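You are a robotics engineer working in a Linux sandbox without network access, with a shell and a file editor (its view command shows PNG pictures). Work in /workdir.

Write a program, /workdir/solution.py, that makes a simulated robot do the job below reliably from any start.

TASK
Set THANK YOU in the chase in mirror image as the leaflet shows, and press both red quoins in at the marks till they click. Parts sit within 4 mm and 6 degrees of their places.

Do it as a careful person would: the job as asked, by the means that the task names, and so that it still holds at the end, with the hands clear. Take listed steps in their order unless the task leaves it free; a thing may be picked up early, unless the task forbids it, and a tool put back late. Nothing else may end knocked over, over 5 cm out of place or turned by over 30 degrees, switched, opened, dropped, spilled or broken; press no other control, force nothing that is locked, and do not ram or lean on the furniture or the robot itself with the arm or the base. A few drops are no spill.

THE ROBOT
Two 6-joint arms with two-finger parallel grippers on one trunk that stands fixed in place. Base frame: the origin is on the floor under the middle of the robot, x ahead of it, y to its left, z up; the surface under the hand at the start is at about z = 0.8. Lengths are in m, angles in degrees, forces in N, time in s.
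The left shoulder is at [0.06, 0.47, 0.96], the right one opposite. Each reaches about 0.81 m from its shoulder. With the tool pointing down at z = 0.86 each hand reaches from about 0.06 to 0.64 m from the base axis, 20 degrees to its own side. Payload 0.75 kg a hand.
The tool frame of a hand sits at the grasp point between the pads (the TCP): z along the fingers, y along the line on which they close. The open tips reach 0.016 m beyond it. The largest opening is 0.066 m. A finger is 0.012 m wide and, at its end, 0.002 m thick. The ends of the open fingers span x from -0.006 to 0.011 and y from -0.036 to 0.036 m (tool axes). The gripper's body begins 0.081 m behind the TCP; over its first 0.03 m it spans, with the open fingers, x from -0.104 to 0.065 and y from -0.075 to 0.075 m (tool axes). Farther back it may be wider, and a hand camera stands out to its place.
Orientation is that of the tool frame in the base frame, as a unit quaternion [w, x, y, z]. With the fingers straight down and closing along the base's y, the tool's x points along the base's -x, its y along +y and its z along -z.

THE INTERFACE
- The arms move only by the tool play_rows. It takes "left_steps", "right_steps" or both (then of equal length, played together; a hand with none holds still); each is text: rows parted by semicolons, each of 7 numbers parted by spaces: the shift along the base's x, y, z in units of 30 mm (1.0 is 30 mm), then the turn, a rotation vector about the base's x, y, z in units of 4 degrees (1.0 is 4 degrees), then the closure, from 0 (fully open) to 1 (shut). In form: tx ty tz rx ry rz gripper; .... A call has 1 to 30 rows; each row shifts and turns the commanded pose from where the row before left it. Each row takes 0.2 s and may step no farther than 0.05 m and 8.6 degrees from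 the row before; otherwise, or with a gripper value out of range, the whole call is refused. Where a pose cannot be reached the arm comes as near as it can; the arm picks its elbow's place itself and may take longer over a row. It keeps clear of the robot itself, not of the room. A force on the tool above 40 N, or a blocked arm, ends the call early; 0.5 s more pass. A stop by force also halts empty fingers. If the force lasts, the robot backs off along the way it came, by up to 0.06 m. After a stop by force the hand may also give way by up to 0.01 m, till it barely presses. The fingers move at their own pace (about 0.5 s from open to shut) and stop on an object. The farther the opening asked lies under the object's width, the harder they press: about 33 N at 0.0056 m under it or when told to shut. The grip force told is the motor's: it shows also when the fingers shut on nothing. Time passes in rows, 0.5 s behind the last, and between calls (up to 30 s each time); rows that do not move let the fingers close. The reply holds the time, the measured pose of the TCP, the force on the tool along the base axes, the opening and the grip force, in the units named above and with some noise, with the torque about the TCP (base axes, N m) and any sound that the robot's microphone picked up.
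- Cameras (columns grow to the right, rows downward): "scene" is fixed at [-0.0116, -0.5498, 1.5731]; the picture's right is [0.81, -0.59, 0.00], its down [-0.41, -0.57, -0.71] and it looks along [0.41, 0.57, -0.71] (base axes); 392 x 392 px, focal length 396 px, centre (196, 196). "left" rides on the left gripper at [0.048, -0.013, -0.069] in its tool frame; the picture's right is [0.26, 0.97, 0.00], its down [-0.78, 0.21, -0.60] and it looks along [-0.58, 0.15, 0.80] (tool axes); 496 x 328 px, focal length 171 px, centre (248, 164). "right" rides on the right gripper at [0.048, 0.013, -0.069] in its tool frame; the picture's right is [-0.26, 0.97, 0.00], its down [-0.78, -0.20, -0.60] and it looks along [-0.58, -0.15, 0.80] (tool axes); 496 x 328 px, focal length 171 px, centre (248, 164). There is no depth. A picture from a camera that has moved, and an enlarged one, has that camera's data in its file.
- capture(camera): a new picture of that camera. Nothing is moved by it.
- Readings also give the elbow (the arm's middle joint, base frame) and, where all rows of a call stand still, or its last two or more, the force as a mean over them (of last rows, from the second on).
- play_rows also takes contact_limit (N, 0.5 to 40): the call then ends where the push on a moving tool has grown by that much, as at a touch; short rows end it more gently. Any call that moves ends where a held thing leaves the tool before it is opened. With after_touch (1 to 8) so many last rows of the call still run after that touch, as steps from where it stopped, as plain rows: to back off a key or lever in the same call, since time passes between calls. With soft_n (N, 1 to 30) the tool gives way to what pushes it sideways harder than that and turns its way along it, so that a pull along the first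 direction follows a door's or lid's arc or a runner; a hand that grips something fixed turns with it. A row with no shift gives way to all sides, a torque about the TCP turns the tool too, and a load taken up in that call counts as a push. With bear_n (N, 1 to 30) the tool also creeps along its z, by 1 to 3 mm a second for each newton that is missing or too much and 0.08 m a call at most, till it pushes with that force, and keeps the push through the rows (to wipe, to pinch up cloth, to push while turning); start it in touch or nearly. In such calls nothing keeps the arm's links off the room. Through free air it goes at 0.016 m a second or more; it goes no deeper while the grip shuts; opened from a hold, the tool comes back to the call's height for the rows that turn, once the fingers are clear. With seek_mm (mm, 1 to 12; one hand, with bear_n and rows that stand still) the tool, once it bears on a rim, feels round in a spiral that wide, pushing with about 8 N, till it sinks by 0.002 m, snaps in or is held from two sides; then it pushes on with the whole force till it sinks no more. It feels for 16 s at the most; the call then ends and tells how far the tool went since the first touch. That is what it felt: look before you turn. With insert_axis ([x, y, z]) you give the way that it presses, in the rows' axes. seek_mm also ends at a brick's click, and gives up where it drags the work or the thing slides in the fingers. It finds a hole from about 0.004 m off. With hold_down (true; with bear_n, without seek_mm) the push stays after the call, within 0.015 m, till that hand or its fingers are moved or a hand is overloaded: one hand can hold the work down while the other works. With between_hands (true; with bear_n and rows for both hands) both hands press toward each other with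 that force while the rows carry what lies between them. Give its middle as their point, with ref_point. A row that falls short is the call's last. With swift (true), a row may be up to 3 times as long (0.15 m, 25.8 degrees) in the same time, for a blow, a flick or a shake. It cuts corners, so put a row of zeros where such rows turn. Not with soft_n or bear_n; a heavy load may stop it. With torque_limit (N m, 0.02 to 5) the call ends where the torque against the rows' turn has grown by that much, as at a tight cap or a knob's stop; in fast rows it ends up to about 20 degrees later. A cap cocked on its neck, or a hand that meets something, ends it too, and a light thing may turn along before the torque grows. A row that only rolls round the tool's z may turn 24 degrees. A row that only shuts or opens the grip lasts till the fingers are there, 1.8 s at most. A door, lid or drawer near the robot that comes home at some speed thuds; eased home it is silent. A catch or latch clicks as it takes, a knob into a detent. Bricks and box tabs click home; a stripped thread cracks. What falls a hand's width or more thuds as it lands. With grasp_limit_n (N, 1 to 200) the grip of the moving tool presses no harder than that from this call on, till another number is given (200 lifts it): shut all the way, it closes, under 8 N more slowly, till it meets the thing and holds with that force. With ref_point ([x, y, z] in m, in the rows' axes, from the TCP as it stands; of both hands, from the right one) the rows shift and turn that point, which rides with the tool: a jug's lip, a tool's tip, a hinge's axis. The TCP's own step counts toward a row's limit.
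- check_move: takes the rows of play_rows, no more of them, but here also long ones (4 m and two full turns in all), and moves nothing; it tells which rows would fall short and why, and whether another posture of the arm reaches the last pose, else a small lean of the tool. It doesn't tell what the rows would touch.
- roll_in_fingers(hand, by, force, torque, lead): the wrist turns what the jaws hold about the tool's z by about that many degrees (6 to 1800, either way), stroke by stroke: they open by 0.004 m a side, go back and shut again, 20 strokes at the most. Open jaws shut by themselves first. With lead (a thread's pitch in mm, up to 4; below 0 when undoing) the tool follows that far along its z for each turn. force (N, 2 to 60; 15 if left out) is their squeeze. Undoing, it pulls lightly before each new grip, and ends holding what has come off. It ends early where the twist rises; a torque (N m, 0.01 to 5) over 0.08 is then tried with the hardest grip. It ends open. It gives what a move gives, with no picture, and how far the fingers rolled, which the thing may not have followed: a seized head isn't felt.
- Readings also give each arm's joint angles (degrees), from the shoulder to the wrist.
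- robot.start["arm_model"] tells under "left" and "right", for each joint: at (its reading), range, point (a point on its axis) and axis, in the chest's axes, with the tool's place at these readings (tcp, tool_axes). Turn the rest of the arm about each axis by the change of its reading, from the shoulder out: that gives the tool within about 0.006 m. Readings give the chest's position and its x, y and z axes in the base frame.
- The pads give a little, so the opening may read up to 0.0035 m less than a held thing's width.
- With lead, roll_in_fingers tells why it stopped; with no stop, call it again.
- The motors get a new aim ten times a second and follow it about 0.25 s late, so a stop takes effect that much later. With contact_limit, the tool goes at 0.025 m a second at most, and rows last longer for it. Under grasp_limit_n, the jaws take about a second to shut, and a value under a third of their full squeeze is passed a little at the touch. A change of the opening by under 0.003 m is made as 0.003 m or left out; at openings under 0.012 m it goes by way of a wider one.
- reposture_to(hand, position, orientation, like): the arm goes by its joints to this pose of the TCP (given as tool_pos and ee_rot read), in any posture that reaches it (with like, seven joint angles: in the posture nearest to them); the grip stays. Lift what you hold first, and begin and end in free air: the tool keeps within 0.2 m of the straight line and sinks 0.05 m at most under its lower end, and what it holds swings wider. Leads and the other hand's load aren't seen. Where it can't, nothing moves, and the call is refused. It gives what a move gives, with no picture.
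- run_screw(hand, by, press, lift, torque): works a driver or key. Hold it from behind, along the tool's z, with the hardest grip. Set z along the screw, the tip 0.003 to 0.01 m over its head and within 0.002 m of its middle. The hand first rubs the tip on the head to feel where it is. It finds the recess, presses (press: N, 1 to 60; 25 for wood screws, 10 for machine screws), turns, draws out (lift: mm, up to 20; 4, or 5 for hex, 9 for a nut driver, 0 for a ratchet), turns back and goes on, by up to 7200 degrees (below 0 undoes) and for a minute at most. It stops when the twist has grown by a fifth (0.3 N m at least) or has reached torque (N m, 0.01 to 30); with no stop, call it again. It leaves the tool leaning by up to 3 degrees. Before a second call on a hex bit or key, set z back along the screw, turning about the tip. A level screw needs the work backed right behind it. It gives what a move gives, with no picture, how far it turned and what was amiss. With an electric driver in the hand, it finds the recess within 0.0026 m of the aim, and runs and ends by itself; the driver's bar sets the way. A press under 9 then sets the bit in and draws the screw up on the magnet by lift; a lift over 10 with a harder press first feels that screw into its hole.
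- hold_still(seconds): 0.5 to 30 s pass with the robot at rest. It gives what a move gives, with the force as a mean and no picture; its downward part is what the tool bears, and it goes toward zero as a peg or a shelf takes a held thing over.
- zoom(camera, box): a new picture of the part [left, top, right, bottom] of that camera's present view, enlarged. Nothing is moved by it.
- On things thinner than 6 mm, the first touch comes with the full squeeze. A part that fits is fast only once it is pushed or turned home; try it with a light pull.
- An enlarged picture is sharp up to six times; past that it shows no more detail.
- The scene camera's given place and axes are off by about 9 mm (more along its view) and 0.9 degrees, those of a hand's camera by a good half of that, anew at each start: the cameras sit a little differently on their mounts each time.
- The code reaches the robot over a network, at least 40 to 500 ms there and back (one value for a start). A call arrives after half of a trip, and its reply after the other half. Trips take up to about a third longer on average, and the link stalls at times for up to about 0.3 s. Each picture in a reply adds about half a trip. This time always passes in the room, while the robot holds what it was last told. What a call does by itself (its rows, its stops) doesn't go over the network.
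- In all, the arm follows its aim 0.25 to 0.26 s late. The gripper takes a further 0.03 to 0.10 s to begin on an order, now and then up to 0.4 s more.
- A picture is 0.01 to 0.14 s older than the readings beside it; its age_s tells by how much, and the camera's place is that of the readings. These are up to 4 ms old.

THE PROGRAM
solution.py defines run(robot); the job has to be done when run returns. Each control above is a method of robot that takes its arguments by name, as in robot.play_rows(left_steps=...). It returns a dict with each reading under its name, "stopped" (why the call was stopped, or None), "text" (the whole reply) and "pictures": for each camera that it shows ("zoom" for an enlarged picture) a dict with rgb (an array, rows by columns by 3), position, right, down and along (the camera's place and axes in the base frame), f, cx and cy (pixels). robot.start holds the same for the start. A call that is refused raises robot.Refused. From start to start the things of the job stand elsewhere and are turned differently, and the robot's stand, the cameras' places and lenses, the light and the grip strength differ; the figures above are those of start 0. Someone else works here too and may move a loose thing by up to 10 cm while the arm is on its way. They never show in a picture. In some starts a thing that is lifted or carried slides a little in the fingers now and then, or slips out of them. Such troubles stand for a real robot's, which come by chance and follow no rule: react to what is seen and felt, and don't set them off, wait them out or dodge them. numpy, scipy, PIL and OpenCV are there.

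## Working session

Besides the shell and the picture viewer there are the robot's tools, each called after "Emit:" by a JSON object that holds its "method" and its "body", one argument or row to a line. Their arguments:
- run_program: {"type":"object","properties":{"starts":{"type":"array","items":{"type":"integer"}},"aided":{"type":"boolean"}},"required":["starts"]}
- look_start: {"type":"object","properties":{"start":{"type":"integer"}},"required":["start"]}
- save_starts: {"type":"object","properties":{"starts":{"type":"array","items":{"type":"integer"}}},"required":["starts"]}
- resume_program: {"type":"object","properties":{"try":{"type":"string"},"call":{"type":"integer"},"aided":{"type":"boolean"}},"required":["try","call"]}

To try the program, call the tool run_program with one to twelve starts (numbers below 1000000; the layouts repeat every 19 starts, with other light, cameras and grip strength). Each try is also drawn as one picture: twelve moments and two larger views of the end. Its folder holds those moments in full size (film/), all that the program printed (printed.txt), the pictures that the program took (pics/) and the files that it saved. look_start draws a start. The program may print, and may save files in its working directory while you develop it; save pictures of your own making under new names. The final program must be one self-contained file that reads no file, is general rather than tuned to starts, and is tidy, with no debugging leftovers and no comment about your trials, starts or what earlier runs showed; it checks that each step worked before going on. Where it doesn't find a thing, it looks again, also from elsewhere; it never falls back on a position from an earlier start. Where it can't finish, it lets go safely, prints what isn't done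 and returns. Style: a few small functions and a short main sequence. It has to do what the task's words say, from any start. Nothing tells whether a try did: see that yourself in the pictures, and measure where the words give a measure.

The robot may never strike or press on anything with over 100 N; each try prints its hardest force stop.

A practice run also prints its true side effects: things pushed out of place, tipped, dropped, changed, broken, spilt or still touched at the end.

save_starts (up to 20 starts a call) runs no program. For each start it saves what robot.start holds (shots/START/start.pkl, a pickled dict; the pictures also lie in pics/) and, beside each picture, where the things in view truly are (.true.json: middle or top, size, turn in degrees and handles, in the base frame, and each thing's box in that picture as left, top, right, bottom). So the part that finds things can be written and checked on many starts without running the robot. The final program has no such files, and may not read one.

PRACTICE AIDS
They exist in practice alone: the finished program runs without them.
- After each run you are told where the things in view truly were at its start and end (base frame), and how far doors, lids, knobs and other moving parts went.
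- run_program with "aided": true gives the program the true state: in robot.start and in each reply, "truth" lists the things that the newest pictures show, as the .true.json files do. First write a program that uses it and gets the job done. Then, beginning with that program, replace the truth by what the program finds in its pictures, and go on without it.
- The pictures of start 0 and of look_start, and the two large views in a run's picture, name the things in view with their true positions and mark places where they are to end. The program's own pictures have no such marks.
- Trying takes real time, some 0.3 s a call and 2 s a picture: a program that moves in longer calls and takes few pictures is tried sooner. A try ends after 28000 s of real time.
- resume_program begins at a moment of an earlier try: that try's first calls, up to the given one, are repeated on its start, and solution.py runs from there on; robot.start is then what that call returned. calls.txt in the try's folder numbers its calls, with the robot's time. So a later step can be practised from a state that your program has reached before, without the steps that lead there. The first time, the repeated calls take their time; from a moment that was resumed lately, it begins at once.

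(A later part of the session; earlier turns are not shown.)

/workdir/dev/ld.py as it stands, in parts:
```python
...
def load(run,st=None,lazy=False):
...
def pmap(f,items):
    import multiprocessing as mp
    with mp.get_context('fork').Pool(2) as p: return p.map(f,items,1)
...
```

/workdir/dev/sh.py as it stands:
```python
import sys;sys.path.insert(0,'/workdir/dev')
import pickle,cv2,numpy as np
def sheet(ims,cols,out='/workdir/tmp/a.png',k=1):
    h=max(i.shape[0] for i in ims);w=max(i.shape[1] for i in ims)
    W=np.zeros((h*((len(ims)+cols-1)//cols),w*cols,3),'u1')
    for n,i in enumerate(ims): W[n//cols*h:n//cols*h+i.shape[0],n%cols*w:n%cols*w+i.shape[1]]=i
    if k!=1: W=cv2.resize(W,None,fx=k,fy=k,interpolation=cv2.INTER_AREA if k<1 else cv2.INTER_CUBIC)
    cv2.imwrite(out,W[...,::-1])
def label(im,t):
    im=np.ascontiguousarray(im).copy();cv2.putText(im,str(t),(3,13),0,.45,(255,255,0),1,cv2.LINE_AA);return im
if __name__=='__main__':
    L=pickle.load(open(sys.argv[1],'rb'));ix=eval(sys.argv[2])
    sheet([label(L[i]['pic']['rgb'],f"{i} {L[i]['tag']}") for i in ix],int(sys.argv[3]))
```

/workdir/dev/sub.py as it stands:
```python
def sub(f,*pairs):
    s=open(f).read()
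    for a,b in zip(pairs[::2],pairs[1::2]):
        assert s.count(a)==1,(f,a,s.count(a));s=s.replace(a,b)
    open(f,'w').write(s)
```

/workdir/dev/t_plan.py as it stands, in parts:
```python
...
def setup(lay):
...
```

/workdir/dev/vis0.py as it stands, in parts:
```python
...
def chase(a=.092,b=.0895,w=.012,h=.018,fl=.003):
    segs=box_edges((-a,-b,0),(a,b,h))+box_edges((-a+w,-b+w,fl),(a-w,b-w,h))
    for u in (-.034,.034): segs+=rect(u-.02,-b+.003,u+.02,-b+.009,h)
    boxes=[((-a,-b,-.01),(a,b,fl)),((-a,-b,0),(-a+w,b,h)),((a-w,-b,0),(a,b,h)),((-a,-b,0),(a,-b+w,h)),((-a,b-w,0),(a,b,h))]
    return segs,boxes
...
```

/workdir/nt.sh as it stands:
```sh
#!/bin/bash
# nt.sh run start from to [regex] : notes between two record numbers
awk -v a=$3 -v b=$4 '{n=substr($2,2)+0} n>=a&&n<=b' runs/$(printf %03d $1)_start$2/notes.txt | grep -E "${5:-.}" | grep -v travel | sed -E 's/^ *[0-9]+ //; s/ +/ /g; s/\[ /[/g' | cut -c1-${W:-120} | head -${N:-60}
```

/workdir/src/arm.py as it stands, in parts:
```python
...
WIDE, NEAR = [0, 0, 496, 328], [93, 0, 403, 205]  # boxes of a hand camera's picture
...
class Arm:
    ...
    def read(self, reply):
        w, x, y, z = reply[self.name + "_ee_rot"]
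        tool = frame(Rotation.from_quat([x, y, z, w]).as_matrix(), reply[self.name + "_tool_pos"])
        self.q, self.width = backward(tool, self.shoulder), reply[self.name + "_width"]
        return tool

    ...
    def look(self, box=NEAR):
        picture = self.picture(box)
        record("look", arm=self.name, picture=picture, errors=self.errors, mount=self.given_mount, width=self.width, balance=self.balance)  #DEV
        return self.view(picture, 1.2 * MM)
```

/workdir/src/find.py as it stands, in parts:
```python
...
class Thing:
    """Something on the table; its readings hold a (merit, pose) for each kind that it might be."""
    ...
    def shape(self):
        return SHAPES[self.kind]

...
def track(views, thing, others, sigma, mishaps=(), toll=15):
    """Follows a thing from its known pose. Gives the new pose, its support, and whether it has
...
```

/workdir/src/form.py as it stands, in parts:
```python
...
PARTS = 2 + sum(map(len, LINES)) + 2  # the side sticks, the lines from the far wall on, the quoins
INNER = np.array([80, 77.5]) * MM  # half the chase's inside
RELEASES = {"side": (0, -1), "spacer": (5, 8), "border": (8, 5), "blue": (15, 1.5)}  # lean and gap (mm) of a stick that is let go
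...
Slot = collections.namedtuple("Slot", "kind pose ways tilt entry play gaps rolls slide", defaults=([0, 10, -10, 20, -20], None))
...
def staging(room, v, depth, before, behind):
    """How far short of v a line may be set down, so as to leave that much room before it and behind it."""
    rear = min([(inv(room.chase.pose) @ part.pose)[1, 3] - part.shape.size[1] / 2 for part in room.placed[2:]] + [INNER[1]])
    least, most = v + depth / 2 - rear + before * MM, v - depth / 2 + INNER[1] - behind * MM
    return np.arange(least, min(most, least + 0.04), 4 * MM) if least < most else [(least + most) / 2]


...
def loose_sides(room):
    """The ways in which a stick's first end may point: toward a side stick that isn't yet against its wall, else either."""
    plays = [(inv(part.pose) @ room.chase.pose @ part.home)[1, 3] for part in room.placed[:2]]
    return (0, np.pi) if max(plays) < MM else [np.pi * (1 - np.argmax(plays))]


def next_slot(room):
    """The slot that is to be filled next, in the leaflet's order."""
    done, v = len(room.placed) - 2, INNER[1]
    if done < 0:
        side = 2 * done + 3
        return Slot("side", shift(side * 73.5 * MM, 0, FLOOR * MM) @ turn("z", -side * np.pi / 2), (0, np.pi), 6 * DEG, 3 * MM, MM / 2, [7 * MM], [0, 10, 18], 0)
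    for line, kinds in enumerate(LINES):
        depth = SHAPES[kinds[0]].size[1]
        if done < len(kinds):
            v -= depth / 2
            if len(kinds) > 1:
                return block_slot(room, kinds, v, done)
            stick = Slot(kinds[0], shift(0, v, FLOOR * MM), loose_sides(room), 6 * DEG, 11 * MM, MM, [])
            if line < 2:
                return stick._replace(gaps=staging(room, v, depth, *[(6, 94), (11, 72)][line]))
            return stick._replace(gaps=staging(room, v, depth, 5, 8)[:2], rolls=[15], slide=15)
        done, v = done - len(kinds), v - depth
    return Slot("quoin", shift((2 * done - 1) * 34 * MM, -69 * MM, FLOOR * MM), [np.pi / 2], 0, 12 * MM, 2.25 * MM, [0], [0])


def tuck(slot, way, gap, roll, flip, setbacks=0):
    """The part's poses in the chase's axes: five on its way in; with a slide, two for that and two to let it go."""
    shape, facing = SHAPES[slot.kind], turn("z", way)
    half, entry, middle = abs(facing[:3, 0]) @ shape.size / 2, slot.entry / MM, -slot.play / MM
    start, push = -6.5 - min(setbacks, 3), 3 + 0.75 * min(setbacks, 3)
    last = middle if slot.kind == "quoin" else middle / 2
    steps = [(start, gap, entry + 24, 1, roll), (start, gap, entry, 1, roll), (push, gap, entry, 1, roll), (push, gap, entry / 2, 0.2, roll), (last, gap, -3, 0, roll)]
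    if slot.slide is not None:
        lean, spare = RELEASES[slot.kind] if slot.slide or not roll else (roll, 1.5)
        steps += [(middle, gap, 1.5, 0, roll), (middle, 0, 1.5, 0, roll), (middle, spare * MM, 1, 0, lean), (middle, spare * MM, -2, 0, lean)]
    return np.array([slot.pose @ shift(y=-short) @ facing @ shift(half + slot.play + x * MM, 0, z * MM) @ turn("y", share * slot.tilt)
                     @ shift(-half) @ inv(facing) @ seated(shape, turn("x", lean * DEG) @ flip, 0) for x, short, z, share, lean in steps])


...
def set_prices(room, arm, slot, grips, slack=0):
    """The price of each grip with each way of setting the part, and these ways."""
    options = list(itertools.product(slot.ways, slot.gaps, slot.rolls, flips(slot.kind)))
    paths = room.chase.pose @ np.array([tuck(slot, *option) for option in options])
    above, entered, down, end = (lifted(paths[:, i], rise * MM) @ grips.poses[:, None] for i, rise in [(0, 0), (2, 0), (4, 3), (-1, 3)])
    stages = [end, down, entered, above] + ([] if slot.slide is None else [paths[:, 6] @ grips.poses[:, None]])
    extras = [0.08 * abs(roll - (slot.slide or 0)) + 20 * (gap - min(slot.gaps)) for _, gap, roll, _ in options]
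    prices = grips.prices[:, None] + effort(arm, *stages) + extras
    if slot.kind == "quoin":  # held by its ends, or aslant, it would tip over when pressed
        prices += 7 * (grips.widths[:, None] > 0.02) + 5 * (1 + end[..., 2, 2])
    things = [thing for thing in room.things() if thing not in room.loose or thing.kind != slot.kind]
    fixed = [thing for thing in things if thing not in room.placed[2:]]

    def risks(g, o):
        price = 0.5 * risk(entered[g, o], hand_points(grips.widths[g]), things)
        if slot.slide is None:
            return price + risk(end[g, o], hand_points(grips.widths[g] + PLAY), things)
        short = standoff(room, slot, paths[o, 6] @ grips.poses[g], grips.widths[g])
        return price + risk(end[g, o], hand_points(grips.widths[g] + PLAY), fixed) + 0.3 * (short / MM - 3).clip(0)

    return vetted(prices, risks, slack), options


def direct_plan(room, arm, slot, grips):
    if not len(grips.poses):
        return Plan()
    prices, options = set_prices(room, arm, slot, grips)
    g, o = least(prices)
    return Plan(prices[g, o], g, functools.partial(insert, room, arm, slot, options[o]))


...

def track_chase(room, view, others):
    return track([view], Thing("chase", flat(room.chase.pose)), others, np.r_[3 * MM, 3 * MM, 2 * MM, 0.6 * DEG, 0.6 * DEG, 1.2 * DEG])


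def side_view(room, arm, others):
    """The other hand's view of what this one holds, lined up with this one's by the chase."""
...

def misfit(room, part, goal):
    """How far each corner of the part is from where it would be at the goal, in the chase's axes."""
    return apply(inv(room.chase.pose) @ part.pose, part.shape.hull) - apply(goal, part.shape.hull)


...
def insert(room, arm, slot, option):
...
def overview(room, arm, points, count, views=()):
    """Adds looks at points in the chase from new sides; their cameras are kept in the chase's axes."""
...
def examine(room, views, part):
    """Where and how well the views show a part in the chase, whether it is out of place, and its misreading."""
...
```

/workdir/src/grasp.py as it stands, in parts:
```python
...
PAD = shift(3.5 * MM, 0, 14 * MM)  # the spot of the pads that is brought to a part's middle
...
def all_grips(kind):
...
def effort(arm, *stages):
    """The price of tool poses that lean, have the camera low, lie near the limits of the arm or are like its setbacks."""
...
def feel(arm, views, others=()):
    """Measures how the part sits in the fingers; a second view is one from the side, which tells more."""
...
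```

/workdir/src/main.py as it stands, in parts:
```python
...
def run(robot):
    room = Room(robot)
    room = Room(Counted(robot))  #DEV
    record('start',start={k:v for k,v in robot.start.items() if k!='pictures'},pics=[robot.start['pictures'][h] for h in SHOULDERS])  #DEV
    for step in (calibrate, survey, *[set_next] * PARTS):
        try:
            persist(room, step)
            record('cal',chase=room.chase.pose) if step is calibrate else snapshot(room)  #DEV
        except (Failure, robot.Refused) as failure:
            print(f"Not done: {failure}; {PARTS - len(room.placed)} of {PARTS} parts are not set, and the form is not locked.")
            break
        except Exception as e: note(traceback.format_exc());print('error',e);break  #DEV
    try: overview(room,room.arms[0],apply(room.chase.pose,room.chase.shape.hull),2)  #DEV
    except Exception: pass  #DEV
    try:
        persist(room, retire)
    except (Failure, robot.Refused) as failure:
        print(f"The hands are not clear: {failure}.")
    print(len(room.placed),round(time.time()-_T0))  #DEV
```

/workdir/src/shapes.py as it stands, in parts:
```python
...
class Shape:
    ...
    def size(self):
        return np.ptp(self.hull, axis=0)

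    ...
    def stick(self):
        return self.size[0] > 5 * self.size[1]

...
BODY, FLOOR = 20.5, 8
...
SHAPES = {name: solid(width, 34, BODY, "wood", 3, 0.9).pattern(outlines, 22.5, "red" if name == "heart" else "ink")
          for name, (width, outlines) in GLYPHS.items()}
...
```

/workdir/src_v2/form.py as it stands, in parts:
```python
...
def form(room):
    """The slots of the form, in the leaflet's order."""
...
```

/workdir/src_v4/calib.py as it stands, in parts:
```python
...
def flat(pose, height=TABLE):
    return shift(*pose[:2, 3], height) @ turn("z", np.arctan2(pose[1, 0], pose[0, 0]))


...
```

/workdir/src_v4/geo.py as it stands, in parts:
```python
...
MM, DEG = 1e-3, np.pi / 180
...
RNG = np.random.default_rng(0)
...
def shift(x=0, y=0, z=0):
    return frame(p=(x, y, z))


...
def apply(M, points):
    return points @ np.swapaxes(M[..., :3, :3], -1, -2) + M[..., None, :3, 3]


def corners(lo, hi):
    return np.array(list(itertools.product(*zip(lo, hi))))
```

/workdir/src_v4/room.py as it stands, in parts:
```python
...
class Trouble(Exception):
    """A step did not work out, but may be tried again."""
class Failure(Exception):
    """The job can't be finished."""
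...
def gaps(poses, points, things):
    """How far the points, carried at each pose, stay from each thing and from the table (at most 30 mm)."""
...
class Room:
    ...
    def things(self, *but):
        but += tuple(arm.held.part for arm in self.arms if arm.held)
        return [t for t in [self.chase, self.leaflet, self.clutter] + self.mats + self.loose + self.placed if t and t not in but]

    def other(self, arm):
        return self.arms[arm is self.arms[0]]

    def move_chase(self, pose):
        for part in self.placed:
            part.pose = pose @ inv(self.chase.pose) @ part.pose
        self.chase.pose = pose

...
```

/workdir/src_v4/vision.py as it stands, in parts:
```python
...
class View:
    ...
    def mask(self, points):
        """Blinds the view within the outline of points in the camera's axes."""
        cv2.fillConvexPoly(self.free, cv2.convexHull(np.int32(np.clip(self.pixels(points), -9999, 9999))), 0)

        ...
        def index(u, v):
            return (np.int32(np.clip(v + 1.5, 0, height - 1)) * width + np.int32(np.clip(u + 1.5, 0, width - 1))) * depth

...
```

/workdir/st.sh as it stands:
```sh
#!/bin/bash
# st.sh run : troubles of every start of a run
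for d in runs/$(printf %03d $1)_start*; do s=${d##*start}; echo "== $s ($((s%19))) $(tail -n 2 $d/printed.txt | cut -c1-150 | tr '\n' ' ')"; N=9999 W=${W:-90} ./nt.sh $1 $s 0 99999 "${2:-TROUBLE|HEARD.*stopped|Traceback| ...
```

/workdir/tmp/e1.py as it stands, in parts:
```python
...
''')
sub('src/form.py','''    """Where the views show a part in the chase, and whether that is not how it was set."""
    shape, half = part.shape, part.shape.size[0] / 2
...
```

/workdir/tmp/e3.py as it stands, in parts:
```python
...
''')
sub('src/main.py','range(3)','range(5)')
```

View /workdir/tmp/b.png

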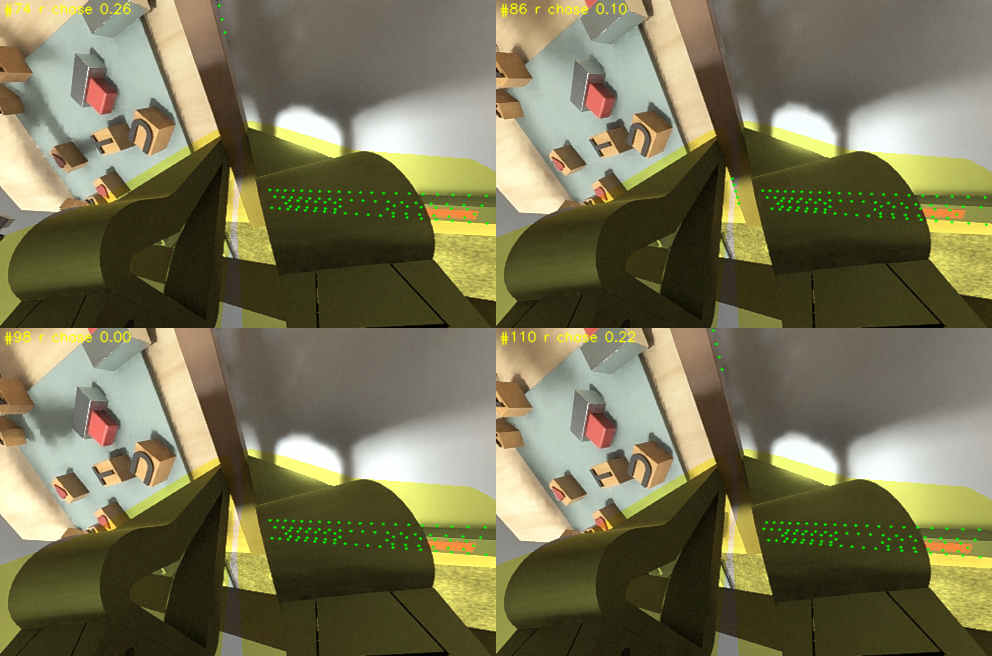

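View /workdir/tmp/a.png

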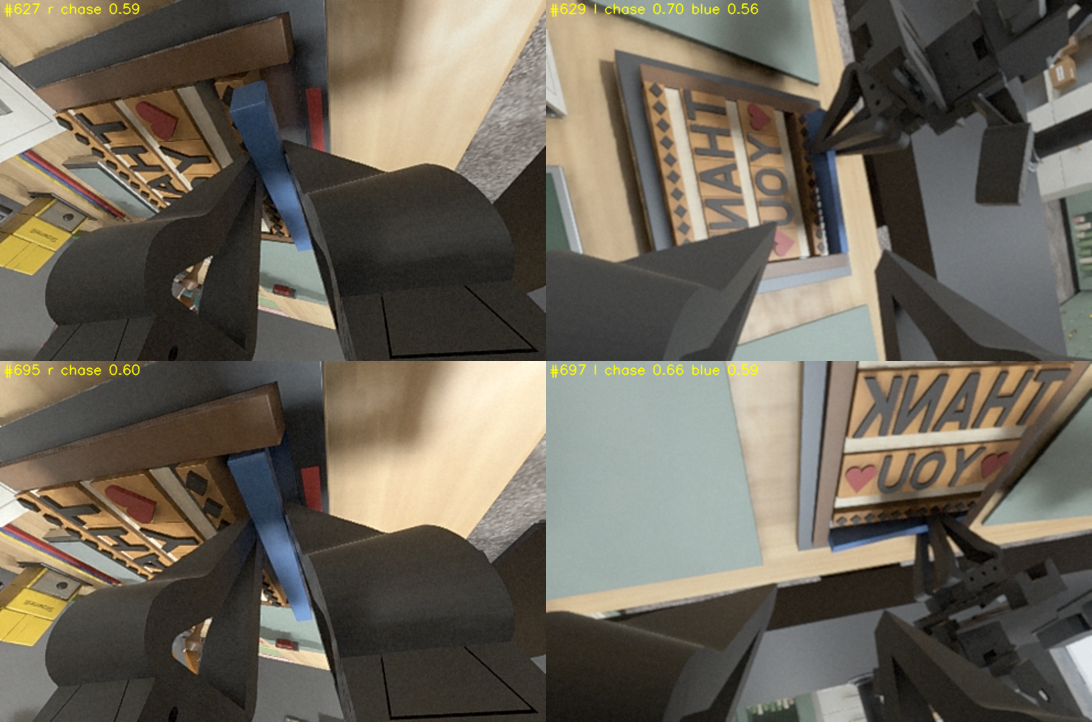

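```bash
cd /workdir; cat > tmp/e4.py <<'EOF'
import sys; sys.path.insert(0,'dev')
from sub import sub
s=open('src/form.py').read()
a=s.index('def track_chase(');b=s.index('def misfit(')
s=s[:a]+'''def side_view(arm, holder):
    """This hand's view of what the other one holds."""
    view = arm.look()
    for box in SHAPES["hand"].boxes:
        view.mask(apply(inv(view.camera) @ holder.pose, corners(*box)))
    return view


def watch_chase(room, arm):
    """Takes a look that fixes the chase, and what the hand holds, as seen from here. Where the other hand
    stands by, its look from the side is lined up with this one by the chase, and may stand in for it."""
    views, others = [arm.look(WIDE)], room.things(room.chase, room.clutter)
    held = [Thing(arm.held.part.kind, arm.pose @ inv(arm.held.grip))] if arm.held else []
    if held and room.other(arm) in room.busy:
        views.append(side_view(room.other(arm), arm))
    sigma = np.r_[3 * MM, 3 * MM, 2 * MM, 0.6 * DEG, 0.6 * DEG, 1.2 * DEG]
    fits = [track([view], Thing("chase", flat(room.chase.pose)), others + held, sigma) for view in views]
    fits = [(view, pose) for view, (pose, seen, jumped) in zip(views, fits) if seen > 0.33 and not jumped]
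    if not fits:
        room.astray = True
        raise Trouble("the chase is not where it was")
    room.move_chase(fits[0][1])
    for view, pose in fits:
        view.camera = room.chase.pose @ inv(pose) @ view.camera
    if held:
        feel(arm, views, others + [room.chase])
    return views[0]


'''+s[b:]
open('src/form.py','w').write(s)
sub('src/form.py',
'''    rear = min([(inv(room.chase.pose) @ part.pose)[1, 3] - part.shape.size[1] / 2 for part in room.placed[2:]] + [INNER[1]])
''','''    rear = min([apply(inv(room.chase.pose) @ part.pose, part.shape.hull)[:, 1].min() for part in room.placed[2:]] + [INNER[1]])
''',
'''            stick = Slot(kinds[0], shift(0, v, FLOOR * MM), loose_sides(room), 6 * DEG, 11 * MM, MM, [])
            if line < 2:
                return stick._replace(gaps=staging(room, v, depth, *[(6, 94), (11, 72)][line]))
            return stick._replace(gaps=staging(room, v, depth, 5, 8)[:2], rolls=[15], slide=15)
''','''            stick = Slot(kinds[0], shift(0, v, FLOOR * MM), (0, np.pi), 6 * DEG, 11 * MM, MM, [])
            if line < 2:
                return stick._replace(gaps=staging(room, v, depth, *[(6, 94), (11, 72)][line]), ways=loose_sides(room))
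            return stick._replace(gaps=staging(room, v, depth, 3, 8)[:2], rolls=[15], slide=15)
''',
'''    steps = [(start, gap, entry + 24, 1, roll), (start, gap, entry, 1, roll), (push, gap, entry, 1, roll), (push, gap, entry / 2, 0.2, roll), (last, gap, -3, 0, roll)]
''','''    wide = gap + 6 * MM * bool(slot.slide)  # the frame is lower than the line ahead
    steps = [(start, wide, entry + 24, 1, roll), (start, wide, entry, 1, roll), (push, wide, entry, 1, roll), (push, gap, entry / 2, 0.2, roll), (last, gap, -3, 0, roll)]
''',
'''    prices = grips.prices[:, None] + effort(arm, *stages) + extras
''','''    levers = -np.outer((grips.poses @ PAD)[:, 0, 3], [np.cos(way) * flip[0, 0] for way, _, _, flip in options])  # by which the first end turns the part
    prices = grips.prices[:, None] + effort(arm, *stages) + extras + 10 * levers.clip(0) + 0.4 * len(arm.setbacks) * RNG.random(len(options))
''')
open('src/form.py','a').write('''

def proofread(room):
    """Looks over the locked form and checks that each part is in its place."""
    room.move_chase(room.chase.pose)
    for part in room.placed:
        part.pose = room.chase.pose @ part.home
    views = overview(room, room.arms[0], apply(room.chase.pose, room.chase.shape.hull), 3)
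    amiss = [part.kind for part in room.placed if examine(room, views, part)[2]]
    if amiss:
        raise Failure(f"these parts don't seem to be in their places: {', '.join(amiss)}")
'''.replace("    room.move_chase(room.chase.pose)\n",""))
sub('src/main.py','*[set_next] * PARTS)','*[set_next] * PARTS, proofread)',
'''print(f"Not done: {failure}; {PARTS - len(room.placed)} of {PARTS} parts are not set, and the form is not locked.")''',
'''print(f"Not done: {failure}. {len(room.placed)} of the {PARTS} parts are set; the two quoins come last.")''',
'''    try: overview(room,room.arms[0],apply(room.chase.pose,room.chase.shape.hull),2)  #DEV
    except Exception: pass  #DEV
''','')
EOF
python3 tmp/e4.py; ./mk.sh src/main.py; sed -n 30,75p dev/ld.py | cut -c1-220
```

```text
    """a room with the arms' mounts of a log"""
    room=Room(Fake(load(18,117,True)[0])) if L[0]['tag']!='start' else Room(Fake(L[0]))
    for l in L:
        if l['tag']=='look': [a for a in room.arms if a.name==l['arm']][0].given_mount=l['mount']
    return room
class Fake:
    def __init__(s,l): s.start=dict(l['start'],pictures=dict(zip(SHOULDERS,unpack(l['pics']))))
def draw(v,items,k=2):
    im=cv2.resize(v.rgb,None,fx=k,fy=k,interpolation=cv2.INTER_CUBIC if k>=1 else cv2.INTER_AREA)
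    for it in items:
        s,M=it[:2];col=it[2] if len(it)>2 else (0,255,255)
        P,D,A,B=s.edges.swapaxes(0,1);ok=np.maximum(v.facing(M[None],P,A),v.facing(M[None],P,B))[0]>0
        if s.boxes: ok&=~hidden((inv(M)@v.camera)[:3,3],P,s.boxes)
        if not ok.any(): continue
        u,w,_=v.project(M[None],P[ok])
        for p in np.c_[u[0],w[0]]:
            if abs(p).max()<1e4: cv2.circle(im,tuple(int(a) for a in ((p+.5)*k-.5)*16),12,col,-1,cv2.LINE_AA,4)
    return im
def kind_of(n):
    w=n.split()
    return {'letter':w[1].upper(),'heart':'heart','long':'side','diamond':'border','pale':'spacer','printing':'chase'}[w[0]]
def lookview(room,l):
    a=[a for a in room.arms if a.name==l['arm']][0];a.errors=l['errors'];a.width=l['width'];a.balance=l['balance']
    return a.view(unpack(l['picture']))
DS={l:((14,38+l) if l<12 else (15,38+l)) for l in range(19)};DS[10]=(15,67)
WANT={'left':list('THANKYOU')+['heart']*2+['quoin']*2,'right':['side']*2+['border']*2+['spacer']*3+['blue']}
def dataset(lay,h):
    L=load(*DS[lay],lazy=True);room=Room(Fake(L[0]));set_chase(room,[l for l in L if l['tag']=='cal'][0]['chase'])
    vs=[lookview(room,l) for l in L if l['tag']=='look' and l['arm']==h];tr={}
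    for T in [L[0]['start']['truth']]+[l['truth'] for l in L if l['tag']=='truth']:
        for t in T:
            n=t['name'];k='blue' if 'blue' in n else 'quoin' if 'quoin' in n else kind_of(n)
            tr[k,round(t['centre'][0],2),round(t['centre'][1],2)]=dict(t,kind=k)
    tr=list(tr.values());tr=[t for i,t in enumerate(tr) if not any(u['kind']==t['kind'] and norm(np.subtract(u['centre'],t['centre']))<.005 for u in tr[:i])]
    return room,[a for a in room.arms if a.name==h][0],vs,[t for t in tr if t['kind'] in WANT[h]]
def pmap(f,items):
    import multiprocessing as mp
    with mp.get_context('fork').Pool(2) as p: return p.map(f,items,1)
def state(L,i):
    """the room of the last snapshot at or before record i"""
    import base64,zlib
    while L[i]['tag']!='state': i-=1
    S=pickle.loads(L[i]['S']);room=blank(L)
    def T(d):
        if d: t=Thing(d['kind'],d['pose']);vars(t).update(d);return t
    for a,d in zip(room.arms,S['arms']): vars(a).update(d)
```

```bash
cd /workdir; timeout 500 python3 dev/t_plan.py "[2,7,9,8]" 6 2>&1 | cut -c1-330
```

```text
7 si:rt37x43r18 si:rx-41 bo:r42t-29x33r10 sp:r57x-33r10 T:l70t29r10 H:l70t29r10 A:Sl70r10 N:l70r10 K:l70r10 sp:(7)Srt-29x-33 he:l29t37 Y:l29t45 O:l29t29 U:l29 he:l29r10 sp:rx34 bo:r bl:r qu:Sl qu:(8)(8)LSl
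2 si:lr10 si:r bo:r10t-29x33 sp:r32t-29 T:l49 H:l49 A:l49 N:l49 K:l49 sp:r he:l24 Y:l24 O:l24 U:l24 he:l24 sp:r bo:r bl:r qu:(7)(7)LSl qu:(9)(7)Sl
9 si:rr18 si:r bo:r10 sp:r29 T:l45 H:l45 A:l45 N:l45t29 K:l45 sp:r he:l25 Y:l25 O:l25 U:l25 he:l25 sp:Hl bo:r bl:r qu:Sl qu:(7)(7)Sl
8 si:rr10 si:r bo:r10 sp:r29 K:l46t-29 N:l46 A:l46 H:l46 T:l46r20 sp:Hlt-37x-33 he:l24r10 U:Sl24 O:l24 Y:l24 he:(8)(8)LSl24 sp:Hlt-37x-33 bo:Hl bl:Hl qu:l qu:Sl
```

Emit:
{"method": "run_program", "body": {
  "starts": [212,218,220,213,217,223]
}}

```text
start 212: the program ran to its end; ended at 1260 s after 467 calls; force stops 0; side effects: none; picture: runs/033_start212/film.png
truly, at the start (base frame, m): printing chase middle [0.388, 0.068, 0.809], turned -91.0 degrees; letter t block middle [0.496, 0.455, 0.819], turned 169.0 degrees; letter h block middle [0.497, 0.394, 0.816], turned 160.0 degrees; letter a block middle [0.378, 0.533, 0.817], turned 58.0 degrees; letter n block middle [0.456, 0.512, 0.82], turned -19.0 degrees; letter k block middle [0.455, 0.336, 0.82], turned -139.0 degrees; heart block middle [0.324, 0.219, 0.82], turned -119.0 degrees; letter y block middle [0.266, 0.328, 0.817], turned -71.0 degrees; letter o block middle [0.38, 0.292, 0.82], turned -64.0 degrees; letter u block middle [0.377, 0.377, 0.82], turned 77.0 degrees; heart block middle [0.358, 0.474, 0.82], turned -75.0 degrees; long side stick middle [0.283, -0.144, 0.817], turned -92.0 degrees; long side stick middle [0.367, -0.273, 0.817], turned -5.0 degrees; diamond border middle [0.377, -0.154, 0.82], turned -5.0 degrees; diamond border middle [0.36, -0.353, 0.82], turned -5.0 degrees; pale spacer stick middle [0.38, -0.114, 0.817], turned -5.0 degrees
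truly, at the end (base frame, m): printing chase middle [0.389, 0.068, 0.809], turned -91.0 degrees; letter t block middle [0.426, 0.015, 0.82], turned -91.0 degrees; letter h block middle [0.426, 0.04, 0.82], turned 89.0 degrees; letter a block middle [0.427, 0.067, 0.82], turned -91.0 degrees; letter n block middle [0.427, 0.095, 0.82], turned 89.0 degrees; letter k block middle [0.427, 0.121, 0.82], turned -91.0 degrees; heart block middle [0.382, 0.016, 0.82], turned -91.0 degrees; letter y block middle [0.382, 0.043, 0.82], turned -91.0 degrees; letter o block middle [0.383, 0.07, 0.82], turned -91.0 degrees; letter u block middle [0.383, 0.096, 0.82], turned -91.0 degrees; heart block middle [0.383, 0.122, 0.82], turned -91.0 degrees; long side stick middle [0.39, 0.142, 0.817], turned -1.0 degrees; long side stick middle [0.388, -0.005, 0.817], turned -1.0 degrees; diamond border middle [0.46, 0.068, 0.82], turned 89.0 degrees; diamond border middle [0.349, 0.069, 0.82], turned -91.0 degrees; pale spacer stick middle [0.361, 0.069, 0.817], turned 89.0 degrees
Not done: these parts don't seem to be in their places: N. 20 of the 20 parts are set; the two quoins come last.
20 1517

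start 218: the program ran to its end; ended at 1116 s after 504 calls; force stops 0; side effects: none; picture: runs/033_start218/film.png
truly, at the start (base frame, m): printing chase middle [0.401, 0.016, 0.809], turned -94.0 degrees; letter t block middle [0.407, 0.247, 0.82], turned 1.0 degrees; letter h block middle [0.321, 0.154, 0.817], turned -117.0 degrees; letter a block middle [0.519, 0.366, 0.82], turned 0.0 degrees; letter n block middle [0.312, 0.478, 0.816], turned 172.0 degrees; letter k block middle [0.499, 0.442, 0.82], turned -45.0 degrees; heart block middle [0.401, 0.369, 0.82], turned 104.0 degrees; letter y block middle [0.324, 0.361, 0.82], turned -84.0 degrees; letter o block middle [0.321, 0.242, 0.82], turned -42.0 degrees; letter u block middle [0.405, 0.186, 0.82], turned 38.0 degrees; heart block middle [0.35, 0.309, 0.82], turned -76.0 degrees; long side stick middle [0.432, -0.144, 0.817], turned -30.0 degrees; long side stick middle [0.43, -0.33, 0.817], turned 0.0 degrees; diamond border middle [0.43, -0.21, 0.82], turned 0.0 degrees; diamond border middle [0.469, -0.405, 0.82], turned -9.0 degrees; pale spacer stick middle [0.313, -0.184, 0.805], turned 93.0 degrees
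truly, at the end (base frame, m): printing chase middle [0.404, 0.018, 0.809], turned -95.0 degrees; letter t block middle [0.437, -0.039, 0.82], turned -95.0 degrees; letter h block middle [0.44, -0.013, 0.82], turned -95.0 degrees; letter a block middle [0.442, 0.013, 0.82], turned -95.0 degrees; letter n block middle [0.444, 0.041, 0.82], turned -95.0 degrees; letter k block middle [0.446, 0.067, 0.82], turned -95.0 degrees; heart block middle [0.394, -0.035, 0.82], turned -95.0 degrees; letter y block middle [0.396, -0.008, 0.82], turned -95.0 degrees; letter o block middle [0.398, 0.019, 0.82], turned -95.0 degrees; letter u block middle [0.4, 0.045, 0.82], turned -95.0 degrees; heart block middle [0.403, 0.071, 0.82], turned -95.0 degrees; long side stick middle [0.411, 0.091, 0.817], turned -5.0 degrees; long side stick middle [0.398, -0.056, 0.817], turned 175.0 degrees; diamond border middle [0.475, 0.012, 0.82], turned 85.0 degrees; diamond border middle [0.365, 0.022, 0.82], turned 85.0 degrees; pale spacer stick middle [0.376, 0.021, 0.817], turned -95.0 degrees
Not done: these parts don't seem to be in their places: T, Y. 20 of the 20 parts are set; the two quoins come last.
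20 1382

start 220: the program ran to its end; ended at 1269 s after 549 calls; force stops 0; side effects: none; picture: runs/033_start220/film.png
truly, at the start (base frame, m): printing chase middle [0.489, 0.119, 0.809], turned -89.0 degrees; letter t block middle [0.524, 0.336, 0.82], turned 128.0 degrees; letter h block middle [0.443, 0.562, 0.82], turned 61.0 degrees; letter a block middle [0.649, 0.435, 0.815], turned 177.0 degrees; letter n block middle [0.416, 0.256, 0.816], turned -174.0 degrees; letter k block middle [0.641, 0.523, 0.819], turned 18.0 degrees; heart block middle [0.457, 0.354, 0.82], turned -66.0 degrees; letter y block middle [0.43, 0.464, 0.82], turned -160.0 degrees; letter o block middle [0.544, 0.24, 0.817], turned 4.0 degrees; letter u block middle [0.485, 0.424, 0.82], turned -150.0 degrees; heart block middle [0.539, 0.422, 0.82], turned 95.0 degrees; long side stick middle [0.53, -0.03, 0.817], turned 0.0 degrees; long side stick middle [0.595, -0.32, 0.817], turned -112.0 degrees; diamond border middle [0.486, -0.108, 0.82], turned -172.0 degrees; diamond border middle [0.507, -0.316, 0.82], turned -78.0 degrees; pale spacer stick middle [0.53, -0.07, 0.817], turned 0.0 degrees
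truly, at the end (base frame, m): printing chase middle [0.492, 0.118, 0.809], turned -87.0 degrees; letter t block middle [0.533, 0.066, 0.82], turned -87.0 degrees; letter h block middle [0.532, 0.091, 0.82], turned 93.0 degrees; letter a block middle [0.53, 0.118, 0.82], turned -87.0 degrees; letter n block middle [0.529, 0.146, 0.82], turned 93.0 degrees; letter k block middle [0.528, 0.173, 0.82], turned -87.0 degrees; heart block middle [0.489, 0.065, 0.82], turned -87.0 degrees; letter y block middle [0.487, 0.092, 0.82], turned -87.0 degrees; letter o block middle [0.486, 0.119, 0.82], turned 93.0 degrees; letter u block middle [0.485, 0.146, 0.82], turned -87.0 degrees; heart block middle [0.484, 0.172, 0.82], turned -87.0 degrees; long side stick middle [0.496, 0.044, 0.817], turned 3.0 degrees; long side stick middle [0.489, 0.191, 0.817], turned 3.0 degrees; diamond border middle [0.453, 0.117, 0.82], turned -87.0 degrees; diamond border middle [0.564, 0.121, 0.82], turned 93.0 degrees; pale spacer stick middle [0.552, 0.12, 0.817], turned -87.0 degrees
20 1582

start 213: the program ran to its end; ended at 580 s after 280 calls; force stops 0; side effects: none; picture: runs/033_start213/film.png
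truly, at the start (base frame, m): printing chase middle [0.543, 0.021, 0.809], turned -179.0 degrees; letter t block middle [0.597, 0.395, 0.82], turned -151.0 degrees; letter h block middle [0.631, 0.299, 0.82], turned 60.0 degrees; letter a block middle [0.526, 0.268, 0.82], turned -163.0 degrees; letter k block middle [0.677, 0.21, 0.82], turned 97.0 degrees; heart block middle [0.481, 0.359, 0.82], turned -131.0 degrees; letter y block middle [0.696, 0.155, 0.816], turned 80.0 degrees; letter o block middle [0.471, 0.212, 0.818], turned -72.0 degrees; letter u block middle [0.453, 0.275, 0.813], turned 8.0 degrees; heart block middle [0.566, 0.478, 0.817], turned 9.0 degrees; long side stick middle [0.58, -0.13, 0.817], turned 0.0 degrees; long side stick middle [0.608, -0.329, 0.817], turned 179.0 degrees; diamond border middle [0.459, -0.219, 0.806], turned 86.0 degrees; diamond border middle [0.58, -0.41, 0.82], turned 0.0 degrees; pale spacer stick middle [0.58, -0.17, 0.817], turned 0.0 degrees; pale spacer stick middle [0.58, -0.29, 0.817], turned 0.0 degrees
truly, at the end (base frame, m): printing chase middle [0.57, -0.011, 0.809], turned -179.0 degrees; letter t block middle [0.597, 0.395, 0.82], turned -151.0 degrees; letter h block middle [0.631, 0.299, 0.82], turned 60.0 degrees; letter a block middle [0.526, 0.268, 0.82], turned -163.0 degrees; letter n block middle [0.54, 0.416, 0.82], turned 157.0 degrees; letter k block middle [0.677, 0.21, 0.82], turned 97.0 degrees; heart block middle [0.481, 0.359, 0.82], turned -131.0 degrees; letter y block middle [0.696, 0.155, 0.816], turned 80.0 degrees; letter o block middle [0.471, 0.212, 0.818], turned -72.0 degrees; letter u block middle [0.453, 0.275, 0.813], turned 8.0 degrees; heart block middle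 [0.566, 0.478, 0.817], turned 9.0 degrees; long side stick middle [0.58, -0.13, 0.817], turned 0.0 degrees; long side stick middle [0.562, -0.343, 0.817], turned 155.0 degrees; diamond border middle [0.459, -0.219, 0.806], turned 86.0 degrees; diamond border middle [0.58, -0.41, 0.82], turned 0.0 degrees; pale spacer stick middle [0.58, -0.17, 0.817], turned 0.0 degrees
Not done: no side part got to its place. 0 of the 20 parts are set; the two quoins come last.
0 623

start 217: the program ran to its end; ended at 1410 s after 604 calls; force stops 0; side effects: none; picture: runs/033_start217/film.png
truly, at the start (base frame, m): printing chase middle [0.458, 0.015, 0.809], turned 174.0 degrees; letter t block middle [0.574, 0.292, 0.82], turned -40.0 degrees; letter h block middle [0.409, 0.198, 0.82], turned -3.0 degrees; letter a block middle [0.461, 0.274, 0.82], turned -19.0 degrees; letter n block middle [0.473, 0.459, 0.82], turned -24.0 degrees; letter k block middle [0.488, 0.348, 0.82], turned -94.0 degrees; heart block middle [0.509, 0.226, 0.82], turned -6.0 degrees; letter y block middle [0.4, 0.325, 0.82], turned 129.0 degrees; letter o block middle [0.505, 0.158, 0.819], turned -147.0 degrees; letter u block middle [0.609, 0.453, 0.814], turned 78.0 degrees; heart block middle [0.614, 0.239, 0.813], turned 14.0 degrees; long side stick middle [0.48, -0.13, 0.817], turned 0.0 degrees; long side stick middle [0.48, -0.33, 0.817], turned 0.0 degrees; diamond border middle [0.369, -0.309, 0.812], turned -91.0 degrees; diamond border middle [0.447, -0.446, 0.816], turned 164.0 degrees; pale spacer stick middle [0.42, -0.163, 0.817], turned -2.0 degrees
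truly, at the end (base frame, m): printing chase middle [0.46, 0.011, 0.809], turned 175.0 degrees; letter t block middle [0.404, -0.022, 0.82], turned 175.0 degrees; letter h block middle [0.43, -0.025, 0.82], turned 175.0 degrees; letter a block middle [0.457, -0.027, 0.82], turned 175.0 degrees; letter n block middle [0.484, -0.029, 0.82], turned 175.0 degrees; letter k block middle [0.511, -0.032, 0.82], turned 175.0 degrees; heart block middle [0.515, 0.012, 0.82], turned 175.0 degrees; letter y block middle [0.435, 0.019, 0.82], turned 175.0 degrees; letter o block middle [0.462, 0.017, 0.82], turned 175.0 degrees; letter u block middle [0.489, 0.014, 0.82], turned 175.0 degrees; heart block middle [0.409, 0.021, 0.82], turned 175.0 degrees; long side stick middle [0.533, 0.004, 0.817], turned 85.0 degrees; long side stick middle [0.387, 0.017, 0.817], turned -95.0 degrees; diamond border middle [0.465, 0.05, 0.82], turned 175.0 degrees; diamond border middle [0.454, -0.06, 0.82], turned -5.0 degrees; pale spacer stick middle [0.456, -0.049, 0.817], turned -5.0 degrees
Not done: these parts don't seem to be in their places: quoin. 20 of the 20 parts are set; the two quoins come last.
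20 1737

start 223: the program ran to its end; ended at 1364 s after 603 calls; force stops 0; side effects: none; picture: runs/033_start223/film.png
truly, at the start (base frame, m): printing chase middle [0.506, 0.035, 0.809], turned -91.0 degrees; letter t block middle [0.398, 0.239, 0.812], turned -173.0 degrees; letter h block middle [0.413, 0.403, 0.812], turned 179.0 degrees; letter a block middle [0.642, 0.405, 0.817], turned -86.0 degrees; letter n block middle [0.542, 0.409, 0.82], turned 143.0 degrees; letter k block middle [0.621, 0.463, 0.82], turned -40.0 degrees; heart block middle [0.521, 0.2, 0.82], turned -85.0 degrees; letter y block middle [0.449, 0.497, 0.813], turned -78.0 degrees; letter o block middle [0.583, 0.219, 0.82], turned -29.0 degrees; letter u block middle [0.482, 0.369, 0.82], turned -157.0 degrees; heart block middle [0.475, 0.297, 0.82], turned 96.0 degrees; long side stick middle [0.57, -0.121, 0.817], turned 162.0 degrees; long side stick middle [0.53, -0.33, 0.817], turned 0.0 degrees; diamond border middle [0.53, -0.21, 0.82], turned 0.0 degrees; diamond border middle [0.548, -0.459, 0.806], turned -15.0 degrees; pale spacer stick middle [0.53, -0.17, 0.817], turned 0.0 degrees
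truly, at the end (base frame, m): printing chase middle [0.507, 0.035, 0.809], turned -91.0 degrees; letter t block middle [0.544, -0.018, 0.82], turned -91.0 degrees; letter h block middle [0.544, 0.007, 0.82], turned -91.0 degrees; letter a block middle [0.545, 0.034, 0.82], turned -91.0 degrees; letter n block middle [0.545, 0.062, 0.82], turned 89.0 degrees; letter k block middle [0.546, 0.088, 0.82], turned -91.0 degrees; heart block middle [0.502, 0.089, 0.82], turned -91.0 degrees; letter y block middle [0.5, 0.009, 0.82], turned -91.0 degrees; letter o block middle [0.501, 0.036, 0.82], turned -91.0 degrees; letter u block middle [0.501, 0.063, 0.82], turned -91.0 degrees; heart block middle [0.5, -0.017, 0.82], turned -91.0 degrees; long side stick middle [0.508, 0.109, 0.817], turned -1.0 degrees; long side stick middle [0.506, -0.038, 0.817], turned 179.0 degrees; diamond border middle [0.578, 0.035, 0.82], turned 89.0 degrees; diamond border middle [0.467, 0.037, 0.82], turned -91.0 degrees; pale spacer stick middle [0.523, 0.036, 0.817], turned 89.0 degrees
20 1634
```

```bash
cd /workdir; C=420 ./st.sh 33; N=45 W=150 ./nt.sh 33 213 40 400 'HEARD|TROUBLE|track chase|flat|plan|inserted|slid'; for s in 212 218 217; do tail -n 70 runs/033_start$s/notes.txt | grep placed | sed -E 's/^ *[0-9]+ #[0-9]+ placed //' | awk '{gsub(/[\[\]]/," ");if($8<0.36||$2^2>4||$3^2>4||$4^2>2)print}'; echo; done
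```

```text
== 212 (3) Not done: these parts don't seem to be in their places: N. 20 of the 20 parts are set; the two quoins come last. 20 1517 

== 213 (4) Not done: no side part got to its place. 0 of the 20 parts are set; the two quoins come last. 0 623 

== 217 (8) Not done: these parts don't seem to be in their places: quoin. 20 of the 20 parts are set; the two quoins come last. 20 1737 

== 218 (9) Not done: these parts don't seem to be in their places: T, Y. 20 of the 20 parts are set; the two quoins come last. 20 1382 

== 220 (11) 20 1582 

side 1: #129  fingers missed the side part;
== 223 (14) 20 1634 

N 7: #381  N is not where it was;
#72 flat [0.5839 -0.2744 0.7989] (0.622 0.244 418.711)
#89 flat [0.59 0.3071 0.7985] (0.403 0.559 508.011)
#98 plan side right set_down (10.169 10.429)
#108 plan side right set_down (10.065)
#117 plan side right set_down (10.041 10.758)
#126 plan side right set_down (10.020)
#135 plan side right set_down (11.000 11.482)
#144 plan side right set_down (11.000)
#153 plan side right set_down (12.000 12.429)
#162 plan side right set_down (12.000)
#171 plan side right set_down (13.000 13.429)
#180 plan side right set_down (13.000)
#189 plan side right set_down (14.000 14.472)
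#198 plan side right set_down (14.000)
#207 plan side right set_down (15.000 15.446)
#216 plan side right set_down (15.000)
#225 plan side right set_down (16.000 16.429)
#234 plan side right set_down (16.001)
#243 plan side right set_down (17.000 17.437)
#252 plan side right set_down (17.000)
#261 plan side right set_down (18.000 18.429)
#270 plan side right set_down (18.000)
#279 plan side right set_down (19.000 19.429)
#288 plan side right set_down (19.000)
#297 plan side right set_down (20.000 20.429)
#306 plan side right set_down (20.000)
#315 plan side right set_down (21.000 21.434)
#324 plan side right set_down (21.000)
#333 plan side right set_down (22.000 22.450)
#342 plan side right set_down (22.000)
#351 plan side right set_down (23.000 23.429)
#360 plan side right set_down (23.000)
N  -0.7  0.1  0.   0.  -0.2 -0.4  0.293 
heart  -1.2 -0.2 -0.1  0.1 -0.2  0.9  0.344 
quoin  -0.3 -0.  -0.  -0.  -0.   1.2  0.353 

T  -0.4 -1.  -0.   0.2 -0.1 -0.2  0.291 
Y  -1.   0.5  0.1 -0.  -0.1 -0.1  0.286 
U  -0.9  1.  -0.1 -0.2 -0.3  0.3  0.300 

quoin   0.  0.  0. -0.  0.  0.  0.037 
```

```bash
cd /workdir; cat > dev/t_mv.py <<'EOF'
from ld import *
def one(d):
    try:
        L=load(d,None,True);P=[('cal',l['chase']) for l in L if l['tag']=='cal']
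        for l in L:
            if l['tag']=='state': S=pickle.loads(l['S'])['room'];P.append((len(S['placed']),S['chase']['pose']))
        return int(d.split('start')[1]),[(n,M[0,3],M[1,3],np.degrees(np.arctan2(M[1,0],M[0,0]))) for n,M in P]
    except Exception as e: return 0,[]
R=[r for r in pmap(one,sorted(glob.glob('runs/0[123]?_start*'))) if r[1]]
for lay in range(19):
    A=[r for r in R if r[0]%19==lay];m=np.median([r[1][0][1:3] for r in A],0);o=[]
    for s,P in A:
        prev=m
        for n,x,y,a in P:
            if norm((x,y)-prev)>.017: o.append(f'{s}@{n}:({(x-prev[0])*1e3:.0f},{(y-prev[1])*1e3:.0f})')
            prev=np.array([x,y])
    print(lay,len(A),m.round(3)*1000,'%.0f'%A[0][1][0][3],*o)
EOF
python3 dev/t_mv.py | cut -c1-170
```

```text
0 4 [ 436.00  118.00] -90 114@cal:(31,-8)
1 3 [ 502.00   10.00] -86
2 3 [ 410.00   67.00] -89 154@1:(-46,-8)
3 6 [ 388.00   67.00] -91
4 5 [ 551.00   17.00] -180 156@10:(11,-14) 213@cal:(26,-31)
5 2 [ 412.00   95.00] -90
6 3 [ 475.00  173.00] 89
7 2 [ 528.00   12.00] -88
8 5 [ 453.00    8.00] 173 160@10:(34,-53)
9 5 [ 404.00   20.00] -93
10 5 [ 410.00   22.00] -89
11 3 [ 489.00  119.00] -89
12 2 [ 544.00   11.00] -93
13 2 [ 523.00   27.00] -94
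14 3 [ 510.00   31.00] -91
15 2 [431.00 -39.00] -96
16 4 [ 442.00   56.00] -90
17 2 [ 563.00   22.00] -91
18 3 [363.00 -42.00] -93
```

```bash
cd /workdir; cat > dev/t_reach.py <<'EOF'
# lowest price of each kind of slot (any grip) for chase poses
from t_plan import *
def one(a):
    lay,dx,dy=a;room=setup(lay);room.chase.pose=shift(dx*MM,dy*MM)@room.chase.pose;room.loose=[];out=[]
    while len(room.placed)<PARTS:
        slot=next_slot(room);P=[direct_plan(room,arm,slot,all_grips(slot.kind)) for arm in room.arms];p=[q.price for q in P]
        out.append(min(p) if SHAPES[slot.kind].stick else p[0]);part=Thing(slot.kind,np.eye(4))
        if slot.slide is not None:
            for o in room.placed[2:]: o.pose=room.chase.pose@o.home
        b=P[np.argmin(p)];gap=b.step.args[3][1] if b.step else slot.gaps[0]
        part.home,part.gap=slot.pose,gap if slot.slide is None else max(RELEASES[slot.kind][1],0)*MM
        part.pose=room.chase.pose@slot.pose@shift(y=-part.gap);room.placed.append(part)
    c=room.chase.pose[:2,3]
    return f"{lay} {dx},{dy} d=%.3f/%.3f "%tuple(norm(c-a.shoulder[:2]) for a in room.arms)+' '.join('%.0f'%v for v in out)
print(*pmap(one,eval(sys.argv[1])),sep='\n')
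EOF
time timeout 580 python3 dev/t_reach.py "[(l,x,y) for l in (4,17,12) for x,y in [(0,0),(15,-15),(30,-30),(45,0),(30,30),(0,-45)]]+[(6,45,0),(6,30,30),(8,30,-30),(1,30,-30),(11,45,0)]"
```

```text
4 0,0 d=0.668/0.692 4 2 1 1 2 1 1 0 3 1 1 1 0 0 2 0 0 0 2 1
4 15,-15 d=0.689/0.692 7 3 1 1 2 1 1 1 4 1 2 1 1 0 4 1 0 0 2 1
4 30,-30 d=0.710/0.693 inf 3 1 1 3 2 1 1 6 2 3 2 2 1 6 1 1 0 3 2
4 45,0 d=0.701/0.725 inf 3 1 2 3 2 1 1 4 1 3 2 1 1 4 1 0 0 3 1
4 30,30 d=0.671/0.734 5 2 1 1 2 1 0 0 3 1 2 1 0 0 2 0 0 0 2 1
4 0,-45 d=0.699/0.661 3 2 0 1 3 2 1 1 4 2 3 2 1 1 4 1 0 0 3 1
17 0,0 d=0.673/0.705 2 3 3 2 2 1 1 1 3 1 2 1 1 1 3 0 0 0 1 2
17 15,-15 d=0.695/0.705 2 3 3 2 3 2 1 1 4 2 3 2 1 1 4 1 0 0 1 3
17 30,-30 d=0.716/0.706 3 3 4 3 4 3 2 1 6 4 4 3 2 1 6 1 1 0 2 4
17 45,0 d=0.708/0.737 3 4 6 3 3 2 2 1 5 inf 3 2 2 1 4 1 1 0 2 3
17 30,30 d=0.677/0.747 2 3 3 2 2 1 1 1 3 2 2 1 1 1 3 1 0 0 1 2
17 0,-45 d=0.704/0.674 3 2 3 2 3 2 2 1 5 1 3 2 1 1 4 0 0 0 2 3
12 0,0 d=0.668/0.684 2 2 3 2 2 1 1 1 3 1 2 1 1 1 3 0 0 0 1 2
12 15,-15 d=0.689/0.684 2 2 3 2 2 2 1 1 4 1 2 2 1 1 4 1 0 0 1 3
12 30,-30 d=0.710/0.685 3 2 3 2 4 2 2 1 6 1 3 2 2 1 5 1 0 0 2 3
12 45,0 d=0.701/0.716 3 3 4 3 3 2 2 1 4 4 3 2 2 1 4 1 1 0 2 3
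12 30,30 d=0.670/0.726 2 3 3 2 2 1 1 1 2 1 2 1 1 1 3 0 0 0 1 2
12 0,-45 d=0.699/0.653 3 2 2 1 3 2 2 1 4 1 3 2 1 1 4 0 0 0 2 3
6 45,0 d=0.547/0.791 1 1 0 0 0 0 0 0 0 3 1 0 0 0 0 21 23 66 3 2
6 30,30 d=0.519/0.807 1 1 0 0 0 0 0 0 0 1 0 0 0 0 0 4 5 26 1 0
8 30,-30 d=0.650/0.616 2 1 0 0 1 1 0 0 2 1 1 0 0 0 2 0 0 0 1 0
1 30,-30 d=0.681/0.652 2 2 2 1 2 1 1 0 3 1 2 1 1 0 3 0 0 0 1 2
11 45,0 d=0.591/0.756 1 2 1 1 0 0 0 0 0 0 0 0 0 0 0 0 0 0 0 0
real	0m45.659s
user	1m20.585s
sys	0m4.993s
```

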